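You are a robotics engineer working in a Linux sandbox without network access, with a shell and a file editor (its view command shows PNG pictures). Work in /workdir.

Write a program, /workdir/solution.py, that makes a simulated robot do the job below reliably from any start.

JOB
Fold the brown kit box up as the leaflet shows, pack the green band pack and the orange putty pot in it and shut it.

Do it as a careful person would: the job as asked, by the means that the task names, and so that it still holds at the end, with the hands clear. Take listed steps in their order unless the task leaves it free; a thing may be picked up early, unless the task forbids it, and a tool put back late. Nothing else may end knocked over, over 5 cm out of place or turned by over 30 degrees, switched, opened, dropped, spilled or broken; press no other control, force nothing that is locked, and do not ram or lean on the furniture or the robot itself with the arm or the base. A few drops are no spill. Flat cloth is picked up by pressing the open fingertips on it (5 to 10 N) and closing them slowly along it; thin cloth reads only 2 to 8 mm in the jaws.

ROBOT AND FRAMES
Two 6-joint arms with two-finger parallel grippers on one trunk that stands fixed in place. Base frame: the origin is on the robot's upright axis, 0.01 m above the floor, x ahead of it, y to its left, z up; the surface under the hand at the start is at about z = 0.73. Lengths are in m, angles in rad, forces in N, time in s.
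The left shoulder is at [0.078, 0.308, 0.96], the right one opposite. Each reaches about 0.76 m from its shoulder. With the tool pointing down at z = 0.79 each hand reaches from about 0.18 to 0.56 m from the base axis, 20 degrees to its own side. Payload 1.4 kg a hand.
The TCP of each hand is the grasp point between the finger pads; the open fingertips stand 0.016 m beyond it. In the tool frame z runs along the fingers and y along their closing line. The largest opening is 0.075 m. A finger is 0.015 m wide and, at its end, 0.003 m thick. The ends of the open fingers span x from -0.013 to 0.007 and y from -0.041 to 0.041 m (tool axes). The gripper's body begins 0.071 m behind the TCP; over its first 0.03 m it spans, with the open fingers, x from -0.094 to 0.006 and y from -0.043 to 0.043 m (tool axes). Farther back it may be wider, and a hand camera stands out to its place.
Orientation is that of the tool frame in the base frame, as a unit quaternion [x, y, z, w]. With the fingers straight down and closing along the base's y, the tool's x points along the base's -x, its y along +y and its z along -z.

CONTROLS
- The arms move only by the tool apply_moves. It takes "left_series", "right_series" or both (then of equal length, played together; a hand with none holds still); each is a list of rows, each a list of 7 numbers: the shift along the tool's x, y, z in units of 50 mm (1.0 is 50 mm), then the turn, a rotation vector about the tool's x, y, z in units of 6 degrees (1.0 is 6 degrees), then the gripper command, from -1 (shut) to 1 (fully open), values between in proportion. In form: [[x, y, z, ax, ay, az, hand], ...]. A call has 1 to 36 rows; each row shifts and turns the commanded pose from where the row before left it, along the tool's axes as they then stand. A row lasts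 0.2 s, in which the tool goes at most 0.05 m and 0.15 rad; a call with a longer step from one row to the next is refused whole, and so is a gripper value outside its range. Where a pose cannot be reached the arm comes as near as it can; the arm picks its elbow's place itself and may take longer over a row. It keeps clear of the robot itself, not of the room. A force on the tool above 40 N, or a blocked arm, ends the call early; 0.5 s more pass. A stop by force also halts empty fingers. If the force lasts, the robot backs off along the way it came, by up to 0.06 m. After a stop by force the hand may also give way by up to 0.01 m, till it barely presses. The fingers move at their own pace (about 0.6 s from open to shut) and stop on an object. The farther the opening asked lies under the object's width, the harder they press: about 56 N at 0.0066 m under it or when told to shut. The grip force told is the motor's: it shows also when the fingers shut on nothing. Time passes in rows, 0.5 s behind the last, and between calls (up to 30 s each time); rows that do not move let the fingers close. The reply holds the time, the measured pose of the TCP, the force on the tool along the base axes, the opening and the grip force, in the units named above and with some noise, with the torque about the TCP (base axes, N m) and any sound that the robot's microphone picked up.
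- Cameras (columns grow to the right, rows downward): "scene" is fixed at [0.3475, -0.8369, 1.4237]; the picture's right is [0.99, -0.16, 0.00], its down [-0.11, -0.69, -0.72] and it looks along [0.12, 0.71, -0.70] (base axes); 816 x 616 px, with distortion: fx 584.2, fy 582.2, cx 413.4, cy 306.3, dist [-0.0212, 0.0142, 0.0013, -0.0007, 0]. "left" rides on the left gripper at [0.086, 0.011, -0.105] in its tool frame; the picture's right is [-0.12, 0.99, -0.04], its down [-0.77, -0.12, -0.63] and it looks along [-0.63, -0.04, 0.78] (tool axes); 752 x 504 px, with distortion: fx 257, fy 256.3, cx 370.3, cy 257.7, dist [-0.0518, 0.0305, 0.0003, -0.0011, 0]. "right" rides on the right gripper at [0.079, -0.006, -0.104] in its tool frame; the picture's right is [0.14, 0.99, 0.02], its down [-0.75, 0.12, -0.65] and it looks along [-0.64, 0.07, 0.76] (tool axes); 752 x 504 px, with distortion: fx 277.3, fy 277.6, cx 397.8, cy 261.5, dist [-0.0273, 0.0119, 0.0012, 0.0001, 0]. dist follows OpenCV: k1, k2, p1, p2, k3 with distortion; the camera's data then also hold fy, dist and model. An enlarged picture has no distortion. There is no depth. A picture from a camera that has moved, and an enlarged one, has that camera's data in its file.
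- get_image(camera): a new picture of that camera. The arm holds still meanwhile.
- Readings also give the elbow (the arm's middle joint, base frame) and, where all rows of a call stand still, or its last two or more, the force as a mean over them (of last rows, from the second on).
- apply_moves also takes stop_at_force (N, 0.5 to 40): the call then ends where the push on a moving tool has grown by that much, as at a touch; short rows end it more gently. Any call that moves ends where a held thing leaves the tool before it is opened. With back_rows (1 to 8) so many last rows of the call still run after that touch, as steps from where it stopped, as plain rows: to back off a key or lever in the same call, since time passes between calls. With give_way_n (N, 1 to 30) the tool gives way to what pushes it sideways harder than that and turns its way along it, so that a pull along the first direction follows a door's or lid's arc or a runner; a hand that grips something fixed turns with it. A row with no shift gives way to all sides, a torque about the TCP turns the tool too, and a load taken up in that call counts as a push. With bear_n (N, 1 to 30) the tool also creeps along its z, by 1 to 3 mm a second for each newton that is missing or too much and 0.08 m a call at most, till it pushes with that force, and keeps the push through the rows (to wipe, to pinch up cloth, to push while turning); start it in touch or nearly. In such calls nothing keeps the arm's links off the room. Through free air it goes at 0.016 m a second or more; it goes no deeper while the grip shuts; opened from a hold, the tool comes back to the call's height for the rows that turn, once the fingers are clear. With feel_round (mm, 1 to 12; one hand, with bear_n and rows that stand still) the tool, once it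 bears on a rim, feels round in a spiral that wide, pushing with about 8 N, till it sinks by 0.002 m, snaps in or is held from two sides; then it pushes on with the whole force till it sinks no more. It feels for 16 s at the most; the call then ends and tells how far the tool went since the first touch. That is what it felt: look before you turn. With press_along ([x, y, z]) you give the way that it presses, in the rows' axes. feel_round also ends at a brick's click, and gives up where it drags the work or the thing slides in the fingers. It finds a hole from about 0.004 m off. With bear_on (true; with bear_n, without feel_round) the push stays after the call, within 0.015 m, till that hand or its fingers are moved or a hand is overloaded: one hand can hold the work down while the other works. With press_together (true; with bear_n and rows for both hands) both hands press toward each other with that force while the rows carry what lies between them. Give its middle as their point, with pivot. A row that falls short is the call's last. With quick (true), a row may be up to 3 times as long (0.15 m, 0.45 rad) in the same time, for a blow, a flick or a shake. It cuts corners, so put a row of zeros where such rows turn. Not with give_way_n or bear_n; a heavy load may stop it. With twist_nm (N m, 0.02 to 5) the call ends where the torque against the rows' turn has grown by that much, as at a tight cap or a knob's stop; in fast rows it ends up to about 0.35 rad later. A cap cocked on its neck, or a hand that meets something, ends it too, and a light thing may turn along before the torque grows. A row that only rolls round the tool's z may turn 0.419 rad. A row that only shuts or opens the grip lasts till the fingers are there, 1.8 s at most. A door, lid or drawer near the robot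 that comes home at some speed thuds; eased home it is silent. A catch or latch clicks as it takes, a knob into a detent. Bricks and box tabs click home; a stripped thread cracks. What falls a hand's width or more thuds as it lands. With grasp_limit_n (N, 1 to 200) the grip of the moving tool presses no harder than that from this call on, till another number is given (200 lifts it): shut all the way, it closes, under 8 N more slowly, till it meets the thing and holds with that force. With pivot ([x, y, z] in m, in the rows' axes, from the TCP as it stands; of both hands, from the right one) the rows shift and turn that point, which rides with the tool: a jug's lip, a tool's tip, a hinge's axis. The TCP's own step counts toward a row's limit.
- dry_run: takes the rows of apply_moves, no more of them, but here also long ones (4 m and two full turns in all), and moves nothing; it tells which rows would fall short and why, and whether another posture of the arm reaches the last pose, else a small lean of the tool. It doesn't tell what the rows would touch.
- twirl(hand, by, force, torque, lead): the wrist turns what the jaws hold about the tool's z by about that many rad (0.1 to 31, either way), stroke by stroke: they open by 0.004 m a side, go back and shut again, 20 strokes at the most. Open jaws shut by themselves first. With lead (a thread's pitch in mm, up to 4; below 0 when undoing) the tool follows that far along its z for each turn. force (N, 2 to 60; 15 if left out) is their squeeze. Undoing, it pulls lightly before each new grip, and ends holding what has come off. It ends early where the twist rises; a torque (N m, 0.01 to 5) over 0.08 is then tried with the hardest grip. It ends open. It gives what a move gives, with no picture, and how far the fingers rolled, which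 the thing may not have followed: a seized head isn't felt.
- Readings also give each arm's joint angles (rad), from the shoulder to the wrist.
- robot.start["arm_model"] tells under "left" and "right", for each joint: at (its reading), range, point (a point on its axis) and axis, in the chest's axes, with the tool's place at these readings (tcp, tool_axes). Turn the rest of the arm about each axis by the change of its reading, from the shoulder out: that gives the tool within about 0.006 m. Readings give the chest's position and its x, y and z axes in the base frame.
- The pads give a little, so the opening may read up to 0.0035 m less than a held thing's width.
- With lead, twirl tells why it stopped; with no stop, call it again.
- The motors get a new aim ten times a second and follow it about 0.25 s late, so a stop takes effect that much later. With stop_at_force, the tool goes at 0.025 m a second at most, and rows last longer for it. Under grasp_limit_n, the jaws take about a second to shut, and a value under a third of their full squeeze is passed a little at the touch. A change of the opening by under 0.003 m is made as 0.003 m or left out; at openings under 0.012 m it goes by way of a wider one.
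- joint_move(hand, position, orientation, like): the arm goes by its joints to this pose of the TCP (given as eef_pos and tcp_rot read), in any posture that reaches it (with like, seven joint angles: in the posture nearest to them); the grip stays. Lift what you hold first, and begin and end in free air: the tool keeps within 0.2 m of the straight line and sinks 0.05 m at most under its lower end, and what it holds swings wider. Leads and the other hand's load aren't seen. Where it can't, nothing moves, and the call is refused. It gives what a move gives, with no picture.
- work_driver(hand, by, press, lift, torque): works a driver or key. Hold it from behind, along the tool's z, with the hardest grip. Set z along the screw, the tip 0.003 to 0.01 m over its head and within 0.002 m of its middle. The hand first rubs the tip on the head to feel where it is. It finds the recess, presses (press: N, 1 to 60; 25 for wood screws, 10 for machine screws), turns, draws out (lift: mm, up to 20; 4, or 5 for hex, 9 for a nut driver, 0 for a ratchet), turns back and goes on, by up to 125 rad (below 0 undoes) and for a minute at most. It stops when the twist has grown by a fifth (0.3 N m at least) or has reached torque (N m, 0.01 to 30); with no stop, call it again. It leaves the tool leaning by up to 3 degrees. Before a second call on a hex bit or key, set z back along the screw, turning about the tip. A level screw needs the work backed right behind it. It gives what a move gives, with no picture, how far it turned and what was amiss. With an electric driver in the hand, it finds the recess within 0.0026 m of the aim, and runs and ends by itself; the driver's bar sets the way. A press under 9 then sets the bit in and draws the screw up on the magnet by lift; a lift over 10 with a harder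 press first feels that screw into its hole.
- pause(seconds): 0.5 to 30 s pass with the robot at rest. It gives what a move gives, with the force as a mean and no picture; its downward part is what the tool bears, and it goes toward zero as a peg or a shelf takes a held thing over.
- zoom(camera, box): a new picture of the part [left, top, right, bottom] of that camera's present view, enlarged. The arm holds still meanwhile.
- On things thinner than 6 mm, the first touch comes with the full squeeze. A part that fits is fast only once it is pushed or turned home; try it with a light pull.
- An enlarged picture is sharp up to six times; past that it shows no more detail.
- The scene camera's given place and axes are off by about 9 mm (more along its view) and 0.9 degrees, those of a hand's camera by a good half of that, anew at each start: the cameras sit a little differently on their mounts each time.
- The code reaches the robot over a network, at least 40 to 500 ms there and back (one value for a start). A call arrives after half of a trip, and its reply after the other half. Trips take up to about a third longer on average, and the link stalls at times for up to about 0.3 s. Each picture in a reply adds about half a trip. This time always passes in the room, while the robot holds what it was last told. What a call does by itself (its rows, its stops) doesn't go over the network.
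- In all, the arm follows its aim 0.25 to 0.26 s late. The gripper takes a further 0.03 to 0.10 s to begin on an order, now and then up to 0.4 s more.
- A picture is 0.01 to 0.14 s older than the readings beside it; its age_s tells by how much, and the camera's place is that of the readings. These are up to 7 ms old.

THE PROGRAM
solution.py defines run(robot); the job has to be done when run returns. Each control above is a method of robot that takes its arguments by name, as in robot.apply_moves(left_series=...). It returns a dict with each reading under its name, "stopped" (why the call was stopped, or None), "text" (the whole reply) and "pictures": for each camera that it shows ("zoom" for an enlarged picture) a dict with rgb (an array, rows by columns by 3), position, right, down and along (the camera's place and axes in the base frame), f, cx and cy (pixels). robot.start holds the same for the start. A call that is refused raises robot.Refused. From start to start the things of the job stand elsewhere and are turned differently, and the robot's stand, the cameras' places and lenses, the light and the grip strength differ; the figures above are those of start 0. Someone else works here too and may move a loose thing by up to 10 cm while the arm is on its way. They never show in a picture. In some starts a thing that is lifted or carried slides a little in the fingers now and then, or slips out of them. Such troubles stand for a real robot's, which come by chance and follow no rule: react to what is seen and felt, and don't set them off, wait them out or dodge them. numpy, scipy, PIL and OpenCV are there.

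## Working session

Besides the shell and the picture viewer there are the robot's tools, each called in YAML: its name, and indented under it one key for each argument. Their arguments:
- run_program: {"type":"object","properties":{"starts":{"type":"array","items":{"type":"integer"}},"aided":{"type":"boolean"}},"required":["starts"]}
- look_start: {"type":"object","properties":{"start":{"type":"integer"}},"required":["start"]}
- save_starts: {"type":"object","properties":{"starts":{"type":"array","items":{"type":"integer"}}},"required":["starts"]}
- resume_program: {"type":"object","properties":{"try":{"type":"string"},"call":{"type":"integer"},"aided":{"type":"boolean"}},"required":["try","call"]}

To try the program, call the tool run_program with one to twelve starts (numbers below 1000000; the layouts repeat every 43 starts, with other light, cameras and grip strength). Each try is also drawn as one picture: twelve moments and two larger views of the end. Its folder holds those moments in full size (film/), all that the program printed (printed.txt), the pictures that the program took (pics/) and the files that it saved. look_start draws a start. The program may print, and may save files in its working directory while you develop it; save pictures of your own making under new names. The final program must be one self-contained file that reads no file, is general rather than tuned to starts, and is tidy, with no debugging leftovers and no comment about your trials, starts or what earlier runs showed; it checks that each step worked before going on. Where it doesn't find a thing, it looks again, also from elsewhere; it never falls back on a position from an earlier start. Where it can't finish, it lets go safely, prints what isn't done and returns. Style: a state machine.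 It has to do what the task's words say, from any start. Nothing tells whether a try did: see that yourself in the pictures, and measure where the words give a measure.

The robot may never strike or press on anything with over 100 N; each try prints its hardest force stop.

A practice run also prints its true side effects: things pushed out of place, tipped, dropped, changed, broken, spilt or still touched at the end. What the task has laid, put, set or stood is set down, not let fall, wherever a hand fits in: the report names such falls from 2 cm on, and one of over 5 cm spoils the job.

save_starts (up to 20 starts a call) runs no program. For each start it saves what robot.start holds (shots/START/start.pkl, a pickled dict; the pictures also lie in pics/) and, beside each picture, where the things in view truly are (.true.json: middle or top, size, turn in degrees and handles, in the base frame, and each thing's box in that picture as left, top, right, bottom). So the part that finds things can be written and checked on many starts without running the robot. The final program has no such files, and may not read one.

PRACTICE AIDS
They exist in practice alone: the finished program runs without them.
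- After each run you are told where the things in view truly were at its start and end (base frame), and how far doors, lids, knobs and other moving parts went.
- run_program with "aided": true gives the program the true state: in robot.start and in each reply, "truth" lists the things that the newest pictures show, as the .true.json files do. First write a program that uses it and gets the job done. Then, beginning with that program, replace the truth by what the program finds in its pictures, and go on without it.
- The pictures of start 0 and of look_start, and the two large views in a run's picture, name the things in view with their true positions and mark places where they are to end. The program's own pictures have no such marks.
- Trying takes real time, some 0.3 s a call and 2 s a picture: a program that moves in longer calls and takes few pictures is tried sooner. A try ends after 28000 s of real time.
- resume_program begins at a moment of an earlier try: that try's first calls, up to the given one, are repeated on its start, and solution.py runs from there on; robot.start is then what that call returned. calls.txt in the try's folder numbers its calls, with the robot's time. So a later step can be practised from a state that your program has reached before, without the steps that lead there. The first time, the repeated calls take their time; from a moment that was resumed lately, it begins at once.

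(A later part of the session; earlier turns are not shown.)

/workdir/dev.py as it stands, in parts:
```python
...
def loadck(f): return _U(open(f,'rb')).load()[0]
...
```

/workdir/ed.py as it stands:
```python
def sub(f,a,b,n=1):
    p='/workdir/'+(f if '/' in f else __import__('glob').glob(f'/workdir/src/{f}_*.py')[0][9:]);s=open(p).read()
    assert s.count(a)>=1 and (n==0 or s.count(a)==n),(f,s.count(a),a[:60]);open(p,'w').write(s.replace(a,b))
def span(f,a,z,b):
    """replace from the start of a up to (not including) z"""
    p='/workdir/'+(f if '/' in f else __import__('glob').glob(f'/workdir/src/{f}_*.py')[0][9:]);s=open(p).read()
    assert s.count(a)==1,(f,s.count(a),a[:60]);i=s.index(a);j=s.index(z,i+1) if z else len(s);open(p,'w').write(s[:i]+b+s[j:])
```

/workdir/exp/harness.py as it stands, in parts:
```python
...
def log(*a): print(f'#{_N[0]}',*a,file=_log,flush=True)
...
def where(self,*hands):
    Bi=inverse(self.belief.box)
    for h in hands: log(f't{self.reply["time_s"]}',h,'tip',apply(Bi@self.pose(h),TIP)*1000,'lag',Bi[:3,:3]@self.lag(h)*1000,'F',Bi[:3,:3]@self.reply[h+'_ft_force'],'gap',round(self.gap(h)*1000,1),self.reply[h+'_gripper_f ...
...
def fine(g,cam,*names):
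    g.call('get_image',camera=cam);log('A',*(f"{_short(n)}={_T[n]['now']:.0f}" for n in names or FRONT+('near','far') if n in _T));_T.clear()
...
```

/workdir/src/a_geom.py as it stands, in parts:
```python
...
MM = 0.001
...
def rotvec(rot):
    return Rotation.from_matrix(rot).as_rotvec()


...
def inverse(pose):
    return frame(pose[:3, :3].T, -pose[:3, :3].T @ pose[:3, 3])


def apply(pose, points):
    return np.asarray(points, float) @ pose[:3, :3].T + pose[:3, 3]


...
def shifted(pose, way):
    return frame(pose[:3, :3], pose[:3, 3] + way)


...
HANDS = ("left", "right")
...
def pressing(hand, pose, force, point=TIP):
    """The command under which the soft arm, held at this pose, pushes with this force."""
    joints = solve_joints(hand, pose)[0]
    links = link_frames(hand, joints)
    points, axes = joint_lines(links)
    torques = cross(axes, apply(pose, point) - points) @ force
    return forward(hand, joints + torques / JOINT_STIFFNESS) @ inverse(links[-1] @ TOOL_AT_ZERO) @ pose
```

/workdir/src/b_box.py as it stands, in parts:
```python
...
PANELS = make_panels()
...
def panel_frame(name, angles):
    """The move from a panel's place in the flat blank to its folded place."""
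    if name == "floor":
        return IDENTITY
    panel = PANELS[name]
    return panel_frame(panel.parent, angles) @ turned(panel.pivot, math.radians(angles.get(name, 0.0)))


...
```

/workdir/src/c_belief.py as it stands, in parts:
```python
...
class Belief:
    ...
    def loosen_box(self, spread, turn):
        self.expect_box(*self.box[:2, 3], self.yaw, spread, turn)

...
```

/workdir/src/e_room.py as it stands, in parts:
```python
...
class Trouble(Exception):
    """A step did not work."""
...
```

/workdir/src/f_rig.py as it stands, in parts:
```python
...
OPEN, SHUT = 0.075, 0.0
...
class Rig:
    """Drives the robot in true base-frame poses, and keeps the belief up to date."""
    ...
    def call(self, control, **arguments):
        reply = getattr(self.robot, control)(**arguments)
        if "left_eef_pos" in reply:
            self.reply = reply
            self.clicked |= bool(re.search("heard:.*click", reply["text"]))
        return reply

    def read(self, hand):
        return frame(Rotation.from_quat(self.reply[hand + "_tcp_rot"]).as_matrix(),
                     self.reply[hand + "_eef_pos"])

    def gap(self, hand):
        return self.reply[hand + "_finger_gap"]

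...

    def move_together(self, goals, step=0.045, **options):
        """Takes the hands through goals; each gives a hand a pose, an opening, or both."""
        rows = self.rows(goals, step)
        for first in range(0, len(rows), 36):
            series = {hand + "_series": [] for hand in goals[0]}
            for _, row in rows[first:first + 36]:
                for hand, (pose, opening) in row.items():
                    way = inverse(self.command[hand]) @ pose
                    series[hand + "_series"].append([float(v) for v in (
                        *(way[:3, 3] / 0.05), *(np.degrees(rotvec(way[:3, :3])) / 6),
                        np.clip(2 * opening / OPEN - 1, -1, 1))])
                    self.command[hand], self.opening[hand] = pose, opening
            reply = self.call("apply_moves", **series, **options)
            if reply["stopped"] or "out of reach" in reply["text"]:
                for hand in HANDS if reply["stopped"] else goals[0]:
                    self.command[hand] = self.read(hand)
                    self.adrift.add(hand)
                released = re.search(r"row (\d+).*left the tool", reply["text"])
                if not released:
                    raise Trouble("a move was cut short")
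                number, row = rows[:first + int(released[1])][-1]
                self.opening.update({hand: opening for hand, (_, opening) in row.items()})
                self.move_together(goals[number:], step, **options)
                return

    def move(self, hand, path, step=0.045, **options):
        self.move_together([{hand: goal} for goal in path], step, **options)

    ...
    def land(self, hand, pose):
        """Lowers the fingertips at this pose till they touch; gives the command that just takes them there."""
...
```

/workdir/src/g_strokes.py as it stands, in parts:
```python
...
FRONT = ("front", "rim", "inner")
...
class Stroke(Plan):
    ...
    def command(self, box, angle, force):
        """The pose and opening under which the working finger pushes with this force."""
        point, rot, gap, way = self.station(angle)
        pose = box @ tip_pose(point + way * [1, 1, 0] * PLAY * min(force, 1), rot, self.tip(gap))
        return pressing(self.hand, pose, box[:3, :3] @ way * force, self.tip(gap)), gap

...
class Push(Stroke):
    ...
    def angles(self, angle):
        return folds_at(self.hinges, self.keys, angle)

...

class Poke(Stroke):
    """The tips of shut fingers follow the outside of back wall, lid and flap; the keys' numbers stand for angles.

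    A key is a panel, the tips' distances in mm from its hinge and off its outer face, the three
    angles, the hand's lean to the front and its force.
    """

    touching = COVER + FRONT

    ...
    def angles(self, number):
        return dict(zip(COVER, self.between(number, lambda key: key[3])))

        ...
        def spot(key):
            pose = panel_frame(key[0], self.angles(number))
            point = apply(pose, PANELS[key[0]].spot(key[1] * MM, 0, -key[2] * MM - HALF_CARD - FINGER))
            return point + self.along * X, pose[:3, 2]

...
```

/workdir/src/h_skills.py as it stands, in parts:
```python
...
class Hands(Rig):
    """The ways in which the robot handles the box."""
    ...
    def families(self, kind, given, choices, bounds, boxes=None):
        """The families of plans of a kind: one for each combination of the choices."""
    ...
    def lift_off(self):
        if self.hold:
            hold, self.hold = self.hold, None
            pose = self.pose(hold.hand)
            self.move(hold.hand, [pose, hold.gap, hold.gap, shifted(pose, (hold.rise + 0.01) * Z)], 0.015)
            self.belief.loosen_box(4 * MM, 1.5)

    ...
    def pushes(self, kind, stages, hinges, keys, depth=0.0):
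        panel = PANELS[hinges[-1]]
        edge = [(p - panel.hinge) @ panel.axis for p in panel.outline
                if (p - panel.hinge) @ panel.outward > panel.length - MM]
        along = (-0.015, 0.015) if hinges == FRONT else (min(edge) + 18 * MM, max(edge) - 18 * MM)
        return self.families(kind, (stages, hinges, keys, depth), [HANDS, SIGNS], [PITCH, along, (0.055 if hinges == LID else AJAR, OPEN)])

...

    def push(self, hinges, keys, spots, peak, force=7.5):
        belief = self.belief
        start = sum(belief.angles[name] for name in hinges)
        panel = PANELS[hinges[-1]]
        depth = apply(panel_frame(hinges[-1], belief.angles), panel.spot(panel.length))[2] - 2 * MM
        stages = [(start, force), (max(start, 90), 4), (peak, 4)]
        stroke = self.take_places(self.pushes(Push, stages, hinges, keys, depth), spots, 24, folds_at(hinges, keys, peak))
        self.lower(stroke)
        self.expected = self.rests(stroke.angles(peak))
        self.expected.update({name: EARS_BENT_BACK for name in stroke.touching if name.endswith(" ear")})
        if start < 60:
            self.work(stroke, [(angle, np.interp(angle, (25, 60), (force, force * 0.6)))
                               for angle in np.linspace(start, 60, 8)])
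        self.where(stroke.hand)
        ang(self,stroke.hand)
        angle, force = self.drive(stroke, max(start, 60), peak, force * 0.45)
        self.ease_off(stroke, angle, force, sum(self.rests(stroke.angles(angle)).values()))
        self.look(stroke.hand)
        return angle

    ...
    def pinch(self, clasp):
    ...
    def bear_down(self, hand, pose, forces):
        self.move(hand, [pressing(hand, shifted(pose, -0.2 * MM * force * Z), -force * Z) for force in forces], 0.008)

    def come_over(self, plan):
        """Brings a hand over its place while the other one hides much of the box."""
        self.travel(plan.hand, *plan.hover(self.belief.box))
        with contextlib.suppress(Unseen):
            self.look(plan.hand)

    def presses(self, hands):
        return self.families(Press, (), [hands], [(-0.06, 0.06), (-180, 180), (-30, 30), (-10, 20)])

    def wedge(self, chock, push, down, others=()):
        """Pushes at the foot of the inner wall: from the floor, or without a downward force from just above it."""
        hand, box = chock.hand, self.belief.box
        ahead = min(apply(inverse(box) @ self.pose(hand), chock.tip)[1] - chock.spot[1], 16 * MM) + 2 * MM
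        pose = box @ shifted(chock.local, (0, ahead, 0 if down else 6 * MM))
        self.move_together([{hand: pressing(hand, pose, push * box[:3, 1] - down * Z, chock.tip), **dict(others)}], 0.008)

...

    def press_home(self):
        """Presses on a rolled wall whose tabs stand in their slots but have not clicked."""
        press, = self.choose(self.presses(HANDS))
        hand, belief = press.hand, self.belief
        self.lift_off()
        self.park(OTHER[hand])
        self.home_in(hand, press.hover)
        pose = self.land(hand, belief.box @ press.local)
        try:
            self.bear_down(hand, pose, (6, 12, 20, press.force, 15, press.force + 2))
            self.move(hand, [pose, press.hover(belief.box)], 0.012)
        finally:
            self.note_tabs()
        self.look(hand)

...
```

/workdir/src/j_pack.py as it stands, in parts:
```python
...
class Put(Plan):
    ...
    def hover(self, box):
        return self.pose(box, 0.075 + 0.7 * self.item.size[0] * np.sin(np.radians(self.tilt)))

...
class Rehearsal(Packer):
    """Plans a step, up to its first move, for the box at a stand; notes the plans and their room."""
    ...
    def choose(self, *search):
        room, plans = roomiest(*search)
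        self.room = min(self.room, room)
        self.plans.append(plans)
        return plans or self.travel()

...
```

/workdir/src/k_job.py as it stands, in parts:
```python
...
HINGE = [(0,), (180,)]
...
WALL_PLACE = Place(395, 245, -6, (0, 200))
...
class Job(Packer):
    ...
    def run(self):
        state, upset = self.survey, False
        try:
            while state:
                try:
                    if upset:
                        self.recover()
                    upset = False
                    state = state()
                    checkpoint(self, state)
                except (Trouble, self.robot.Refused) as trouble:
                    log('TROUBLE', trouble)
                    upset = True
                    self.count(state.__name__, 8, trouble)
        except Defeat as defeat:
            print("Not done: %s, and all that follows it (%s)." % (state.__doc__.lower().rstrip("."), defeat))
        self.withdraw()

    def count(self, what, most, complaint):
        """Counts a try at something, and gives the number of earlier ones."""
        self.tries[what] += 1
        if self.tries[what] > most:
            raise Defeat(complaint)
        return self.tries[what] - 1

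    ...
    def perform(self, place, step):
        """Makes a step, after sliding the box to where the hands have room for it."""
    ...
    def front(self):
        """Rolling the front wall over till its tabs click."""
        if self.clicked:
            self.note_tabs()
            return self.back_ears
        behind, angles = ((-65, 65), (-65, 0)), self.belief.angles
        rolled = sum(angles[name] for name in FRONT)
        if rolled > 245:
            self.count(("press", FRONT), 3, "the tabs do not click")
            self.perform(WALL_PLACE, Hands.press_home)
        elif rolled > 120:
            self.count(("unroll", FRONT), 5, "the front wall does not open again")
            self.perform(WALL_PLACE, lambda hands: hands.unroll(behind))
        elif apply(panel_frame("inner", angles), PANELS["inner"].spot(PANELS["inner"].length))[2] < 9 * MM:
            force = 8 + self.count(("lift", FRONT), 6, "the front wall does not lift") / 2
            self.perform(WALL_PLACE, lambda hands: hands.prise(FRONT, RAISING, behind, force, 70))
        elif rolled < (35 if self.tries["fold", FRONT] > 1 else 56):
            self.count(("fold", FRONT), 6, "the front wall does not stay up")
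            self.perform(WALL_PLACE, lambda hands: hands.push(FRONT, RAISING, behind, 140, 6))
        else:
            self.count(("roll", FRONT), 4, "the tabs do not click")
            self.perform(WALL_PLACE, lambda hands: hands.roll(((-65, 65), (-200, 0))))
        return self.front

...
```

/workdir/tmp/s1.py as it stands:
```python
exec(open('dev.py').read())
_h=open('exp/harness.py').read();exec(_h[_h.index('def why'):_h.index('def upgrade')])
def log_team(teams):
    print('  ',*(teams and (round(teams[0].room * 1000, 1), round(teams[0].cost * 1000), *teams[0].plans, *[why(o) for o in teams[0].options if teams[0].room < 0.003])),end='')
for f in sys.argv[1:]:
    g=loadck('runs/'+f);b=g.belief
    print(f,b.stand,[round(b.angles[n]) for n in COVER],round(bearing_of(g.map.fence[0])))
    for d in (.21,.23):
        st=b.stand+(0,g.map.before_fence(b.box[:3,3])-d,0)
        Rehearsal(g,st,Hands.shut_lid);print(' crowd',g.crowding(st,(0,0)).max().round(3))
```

```bash
cd /workdir && grep -rh "would meet" runs/0[0-7]*/log.txt | head -2 | cut -c1-400; grep -rh "^#0 other\|other -\?[0-9]* [0-9]* [0-9]* " runs/0[0-7]*/log.txt | cut -c1-160 | head -3
cat > tmp/f25.py <<'E'
from ed import *
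span('f','    def move_together(self','            if reply["stopped"] or','''    def series(self, rows):
        """Rows as the robot takes them: for each hand, the steps from its present command on."""
        series, now = collections.defaultdict(list), dict(self.command)
        for _, row in rows:
            for hand, (pose, opening) in row.items():
                way, now[hand] = inverse(now[hand]) @ pose, pose
                grip = np.clip(2 * opening / OPEN - 1, -1, 1)
                series[hand + "_series"].append(np.r_[way[:3, 3] / 0.05, np.degrees(rotvec(way[:3, :3])) / 6, grip].tolist())
        return series

    def would_meet(self, goals, step):
        """Whether the robot would cut this move short to keep clear of itself."""
        return "would meet" in self.robot.dry_run(**self.series(self.rows(goals, step)[:36]))["text"]

    def move_together(self, goals, step=0.045, **options):
        """Takes the hands through goals; each gives a hand a pose, an opening, or both."""
        rows = self.rows(goals, step)
        for first in range(0, len(rows), 36):
            reply = self.call("apply_moves", **self.series(rows[first:first + 36]), **options)
            for hand, end in rows[:first + 36][-1][1].items():
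                self.command[hand], self.opening[hand] = end
''')
span('h','    def wedge(self, chock','    def press_home','''    def wedging(self, chock, push, down):
        """The command that pushes at the inner wall: from the floor, or without a downward force from just above it."""
        hand, box = chock.hand, self.belief.box
        ahead = min(apply(inverse(box) @ self.pose(hand), chock.tip)[1] - chock.spot[1], 16 * MM) + 2 * MM
        pose = box @ shifted(chock.local, (0, ahead, 0 if down else 6 * MM))
        return pressing(hand, pose, push * box[:3, 1] - down * Z, chock.tip)

    def seat(self, clasp, chock):
        """Pushes the foot of the inner wall home against the pinching hand, treads on the floor behind it and lets go."""
        hand, pose = clasp.hand, self.pose(clasp.hand)
        foot = apply(inverse(pose) @ self.belief.box, chock.spot)

        def shove(most, down=0):
            for push in np.arange(most, 0, -1.5):
                goal = {chock.hand: self.wedging(chock, push, down),
                        hand: pressing(hand, pose, -push * self.belief.box[:3, 1], foot)}
                if not self.would_meet([goal], 0.008):
                    break
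                log('would meet', push)
            self.move_together([goal], 0.008)
            self.where(*HANDS)

        for most in (2, 5, 9, 12, 15, 6, 15):
            shove(most)
            if most > 8 and self.gap(hand) < 10.3 * MM:
                break
        fine(self,hand,*FRONT)
        for most, down in ((6, 0), (6, 5), (6, chock.force), (3, chock.force)):
            shove(most, down)
        self.move(hand, [pose, 0.013, 0.013, clasp.gap, clasp.gap, shifted(pose, 0.055 * Z)], 0.02)
        self.belief.loosen_box(4 * MM, 2)

    def unchock(self, chock):
        pose = self.pose(chock.hand)
        clear = shifted(pose, -8 * MM * self.belief.box[:3, 1])
        self.move(chock.hand, [pose, shifted(clear, 8 * MM * Z), shifted(clear, chock.rise * Z)], 0.008)
        self.where(chock.hand)

    def chock_wall(self, clasp, chock, retries=2):
        """Hands the pinched wall over to the chock; after an upset it begins anew, if the jaws still hold the wall."""
        try:
            self.come_over(chock)
            self.land(chock.hand, self.belief.box @ chock.local)
            self.seat(clasp, chock)
        except Trouble:
            if not retries or self.opening[clasp.hand] > SHUT:
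                raise
            log('RETRY chock')
            self.move_together([{hand: self.pose(hand) for hand in HANDS}], 0.008)
            self.unchock(chock)
            self.belief.loosen_box(5 * MM, 2)
            self.pinch(clasp)
            self.chock_wall(clasp, chock, retries - 1)

    def clinch(self, clasp, chock):
        """One hand keeps the foot of the inner wall in while the other presses the tabs into their slots."""
        belief, hand, other = self.belief, clasp.hand, chock.hand
        self.lift_off()
        self.chock_wall(clasp, chock)
        for again in range(3):
            if again:
                self.come_over(clasp)
                self.move(hand, [clasp.hover(belief.box, up) for up in (0.04, 0)], 0.01)
                self.pinch(clasp)
                self.seat(clasp, chock)
            press, _ = self.choose(self.presses([hand] * 2), self.families(Still, (other, self.pose(other), chock.gap), [], []))
            self.come_over(press)
            fine(self,hand,*FRONT)
            pose = self.land(hand, belief.box @ press.local)
            self.bear_down(hand, pose, (6, 12, 20, press.force))
            self.where(hand, other)
            fine(self,hand,*FRONT)
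            for push, down in ((6, 1), (9, 0), (9, 5), (1, 5), (5, chock.force)):
                if not self.clicked:
                    self.move(other, [self.wedging(chock, push, down)], 0.008)
                    fine(self,hand,*FRONT)
            self.move(hand, [pose, press.hover(belief.box)], 0.012)
            belief.loosen_box(5 * MM, 2)
            if self.clicked:
                break
        self.unchock(chock)

''')
sub('g','''class Poke(Stroke):''','''class Hoist(Push):
    """The outer finger's face pushes the front wall upright low down, where its upper creases do not give way."""

    def __init__(self, *choices):
        super().__init__(*choices)
        self.touching, self.berth, self.lift, self.gap = FRONT, 62 * MM, 0.09, OPEN

    def station(self, angle):
        point, *others = super().station(angle)
        return np.maximum(point, (-1, -1, 0.03)), *others


class Poke(Stroke):''')
sub('h','along = (-0.015, 0.015) if hinges == FRONT else','along = (-0.015, 0.015) if "front" in hinges else')
sub('h','def push(self, hinges, keys, spots, peak, force=7.5):','def push(self, hinges, keys, spots, peak, force, kind=Push):')
sub('h','self.pushes(Push, stages, hinges, keys, depth)','self.pushes(kind, stages, hinges, keys, depth)')
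sub('k','''        rolled = sum(angles[name] for name in FRONT)
''','''        rolled = sum(angles[name] for name in FRONT)
        height = apply(panel_frame("inner", angles), PANELS["inner"].spot(PANELS["inner"].length))[2]
''')
sub('k','''elif apply(panel_frame("inner", angles), PANELS["inner"].spot(PANELS["inner"].length))[2] < 9 * MM:''','elif height < 9 * MM:')
sub('k','''        elif rolled < (35 if''','''        elif height > 38 * MM and angles["front"] < 30 and self.tries["hoist"] < self.tries["roll", FRONT]:
            self.tries["hoist"] += 1
            self.perform(WALL_PLACE, lambda hands: hands.push(FRONT[:1], HINGE, behind, 86, 4.5, Hoist))
        elif rolled < (35 if''')
sub('k','self.count(("roll", FRONT), 4,','self.count(("roll", FRONT), 7,')
sub('k','self.count(state.__name__, 8, trouble)','self.count(state.__name__, 10, trouble)')
E
PYTHONPATH=. python3 tmp/f25.py; sed -n '/def move_together/,/def move(/p' src/f_rig.py; cat exp/fakehooks.py; for f in runs/09[34]_start*/log.txt; do grep -E "front=.*rim.*/|planned Clasp" $f | sed -E 's/.*Clasp.*/|/; s/.*front=[^/]*\/([-0-9]+) rim=[^/]*\/([-0-9]+)( inner=[^/]*\/([-0-9]+))?.*/\1,\2,\4/' | grep -v '#' | uniq | tr '\n' ' ' | cut -c1-150; done
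```

```text
TEXT ["right hand out of reach, approached as far as the arm can: row 5 (row 5: the arm would meet the robot's body; short by 0.025 m and 0.0 rad)"]
TEXT ["right hand out of reach, approached as far as the arm can: row 2 (row 2: the arm would meet the robot's body; short by 0.003 m and 0.0 rad)"]
#2 other 62 4 8 every row is in reach
#2 other 86 17 16 every row is in reach
#2 other 82 5 8 every row is in reach
    def move_together(self, goals, step=0.045, **options):
        """Takes the hands through goals; each gives a hand a pose, an opening, or both."""
        rows = self.rows(goals, step)
        for first in range(0, len(rows), 36):
            reply = self.call("apply_moves", **self.series(rows[first:first + 36]), **options)
            for hand, end in rows[:first + 36][-1][1].items():
                self.command[hand], self.opening[hand] = end
            if reply["stopped"] or "out of reach" in reply["text"]:
                for hand in HANDS if reply["stopped"] else goals[0]:
                    self.command[hand] = self.read(hand)
                    self.adrift.add(hand)
                released = re.search(r"row (\d+).*left the tool", reply["text"])
                if not released:
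                    raise Trouble("a move was cut short")
                number, row = rows[:first + int(released[1])][-1]
                self.opening.update({hand: opening for hand, (_, opening) in row.items()})
                self.move_together(goals[number:], step, **options)
                return

    def move(self, hand, path, step=0.045, **options):
import glob
_gap=Rig.gap
Rig.gap=lambda s,h:max(_gap(s,h),.0045,getattr(s,'_w',{}).get(h,0))
def _take_in(s,views,folds,u=0):
    for n,a in folds.items(): s.belief.expect(n,(90 if n in COVER or 'back' in n else 78) if isinstance(a,tuple) else a,1)
    for n in HINGES: s.belief.expect(n,s.belief.angles[n],1)
    s.expected={}
Rig.take_in=_take_in;fine=ang=lambda *a:0
def _survey(s):
    T=_truth(s.robot.start);g=restore(s.robot,sorted(glob.glob(f'/workdir/runs/071_start{START}/ck0[012]*'))[0][14:]);s.belief=g.belief
    s.map=TableMap(g.belief,g.views) if hasattr(g,'views') else g.map;s.obstacles=dict(s.map.pieces)
    for it in s.items: t=T[it.name];it.pose=frame(spin(Z,t['yaw']),(*t['centre'][:2],s.table+.01));s.sight(it,[0])
    for h in HANDS: s.park(h)
    if os.environ.get('PACK'):
        dx,dy,dt=eval(os.environ['PACK'])
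        for it in s.items: it.pose=shifted(it.pose,np.array([dx,dy,0])*MM)@frame(spin(Z,dt));s.sight(it,[0])
        s.locked=tuple(ROLLED)
        for n in HINGES: s.belief.expect(n,{'back':42,'lid':22,'flap':68,'far wing':97,'near wing':97}.get(n,90),1)
        s.belief.expect_box(*[x for x,_ in zip(s.stands(LID_PLACE),'a')][0],MM,1)
        return s.pack
    s.covered=getattr(s.map,"covered",[]) if START in(1,7) else []
    if START in(1,7): s.covered=apply(s.belief.box,[(x*MM,y*MM,0) for x in range(-10,30,4) for y in range(-336,-316,4)])
    return s.sides
_survey.__doc__='s';Job.survey=_survey
def _find(it,b,m,v): return it.pose,1
cloth_on_flap=lambda *a:[];Item.find=_find;report_item=lambda *a:0;Packer.check_grip=lambda s:0
_tk=Packer.take;_sd=Packer.set_down;_dr=Packer.nudge
def _take(s,t,m):
    it=t.item;s._w=dict.fromkeys(HANDS,it.size[1])
    try: _tk(s,t,m)
    finally: s._w={s.taken.hand:it.size[1]} if s.taken else {}
def _set(s,*a): _sd(s,*a);s._w={}
def _nudge(s,n,m):
    _dr(s,n,m);n.item.pose=n.item.pose@frame(None,n.aside*Y)
Packer.take=_take;Packer.set_down=_set;Packer.nudge=_nudge
_si=Still.__init__;_cl=Hands.clinch;_C=[0]
def _clinch(s,a,c): _C[0]=s.belief.box@shifted(c.local,np.array([-.01,.01,0]));_cl(s,a,c)
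Hands.clinch=_clinch;Still.__init__=lambda s,h,p,g:_si(s,h,_C[0],g)
_bd=Hands.bear_down
def _b(s,*a): _bd(s,*a);s.clicked=True
Hands.bear_down=_b
-0,8,3 38,27,7 | 41,50,38 11,5,20 14,10,25 | 20,16,29 16,15, | 16,15, 20,16,29 | 
1,14,4 39,24,8 | 
-0,20,3 42,28,6 | 
1,26,5 43,27,5 | 52,32,8 | 
1,26,8 42,26,8 | 
-0,17,5 -0,17, 49,19,8 | 
1,29,4 41,28,4 | 
0,11,3 36,32,7 | 
1,27,6 42,27,6 | 
-0,24,7 40,28,10 | 
-0,21,7 42,27,9 | 
-0,9,2 33,35,6 | 53,51,65 51,51,64 48,51,63 47,50,63 0,38,50 13,44,53 14,44,53 13,44,53 38,47,56 30,48,56 20,60,73 36,50,59 
1,23,7 44,23,7 | 
0,15,3 38,26,6 | 
-0,12,5 0,12,5 49,15,8 | 52,33,72 12,20,8 12,23,12 | 17,27,35 | 23,28,42 | 
1,26,6 40,26,6 | 45,32,68 12,20,8 24,27,22 | 
-0,26,10 41,28,11 | 
0,13,3 38,27,6 | 
0,15,3 40,24,6 | 90,78,102 
1,23,6 42,23,6 | 
0,11,3 35,33,7 | 
-0,26,6 41,29,8 | 
-0,22,3 -0,22, 42,29,6 | 
0,11,4 43,22,8 | 
```

```bash
cd /workdir && sed -i 's/n.item.pose=n.item.pose@frame(None,n.aside\*Y)/n.item.pose=shifted(n.item.pose,n.aside)/' exp/fakehooks.py && echo 'Rig.would_meet=lambda *a:False' >> exp/fakehooks.py && cat > exp/sab.py <<'E'
VERB=0
_S0=int(re.findall(r'\d+',os.getcwd())[-1]) if 'FAKE' not in globals() else -1
_wm=Rig.would_meet;_cw=Hands.chock_wall;_K=collections.Counter()
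def _far(s): return s.items[1].pose is not None and s.items[1].pose[0,3]>0.69 and s.items[1].pose[1,3]>-0.02
def _wm2(s,*a):
    _K['wm']+=1
    if _K['wm']==5 and not _far(s): raise Trouble('sabotage seat')
    return _wm(s,*a)
def _cw2(s,a,c,retries=2):
    _cw(s,a,c,retries)
    if retries==2 and not _far(s):
        globals()['UNTIL']='wings'
        _K['cw']+=1
        if _K['cw']==1: raise Trouble('sabotage')
Rig.would_meet=_wm2;Hands.chock_wall=_cw2
E
sed -i '/^_S0=/d' exp/sab.py; ./mk exp/job.py; ./FK 12 7; cat > tmp/s5.py <<'E'
exec(open('tmp/s1.py').read().split('for f in sys')[0])
for f in ('094_start50/ck496.pkl',):
    g=loadck('runs/'+f);b=g.belief
    Rehearsal(g,b.stand,lambda h:h.push(FRONT[:1], HINGE, ((-65, 65), (-65, 0)), 86, 4.5, Hoist));print()
E
python3 tmp/s5.py
```

```text
12 cpu55 t1090 n436 short0 shifts5
7 cpu115 t1181 n465 short0 shifts8
Take-l-green:2(1) 
Tuck-l-far:6(3) Tuck-l-near:-1(9) Prise-r-near:8(2) Poke-r-lid:2(1) Take-r-orang:2(1) 
   9.1 15 Hoist left front at-3 f1 p-0 g75 Hold right [  2. -65.] lean [ -3. -22.] x [-0.51  0.81]
```

```bash
cd /workdir && ./mk exp/sab.py
```

```text
(no output)
```

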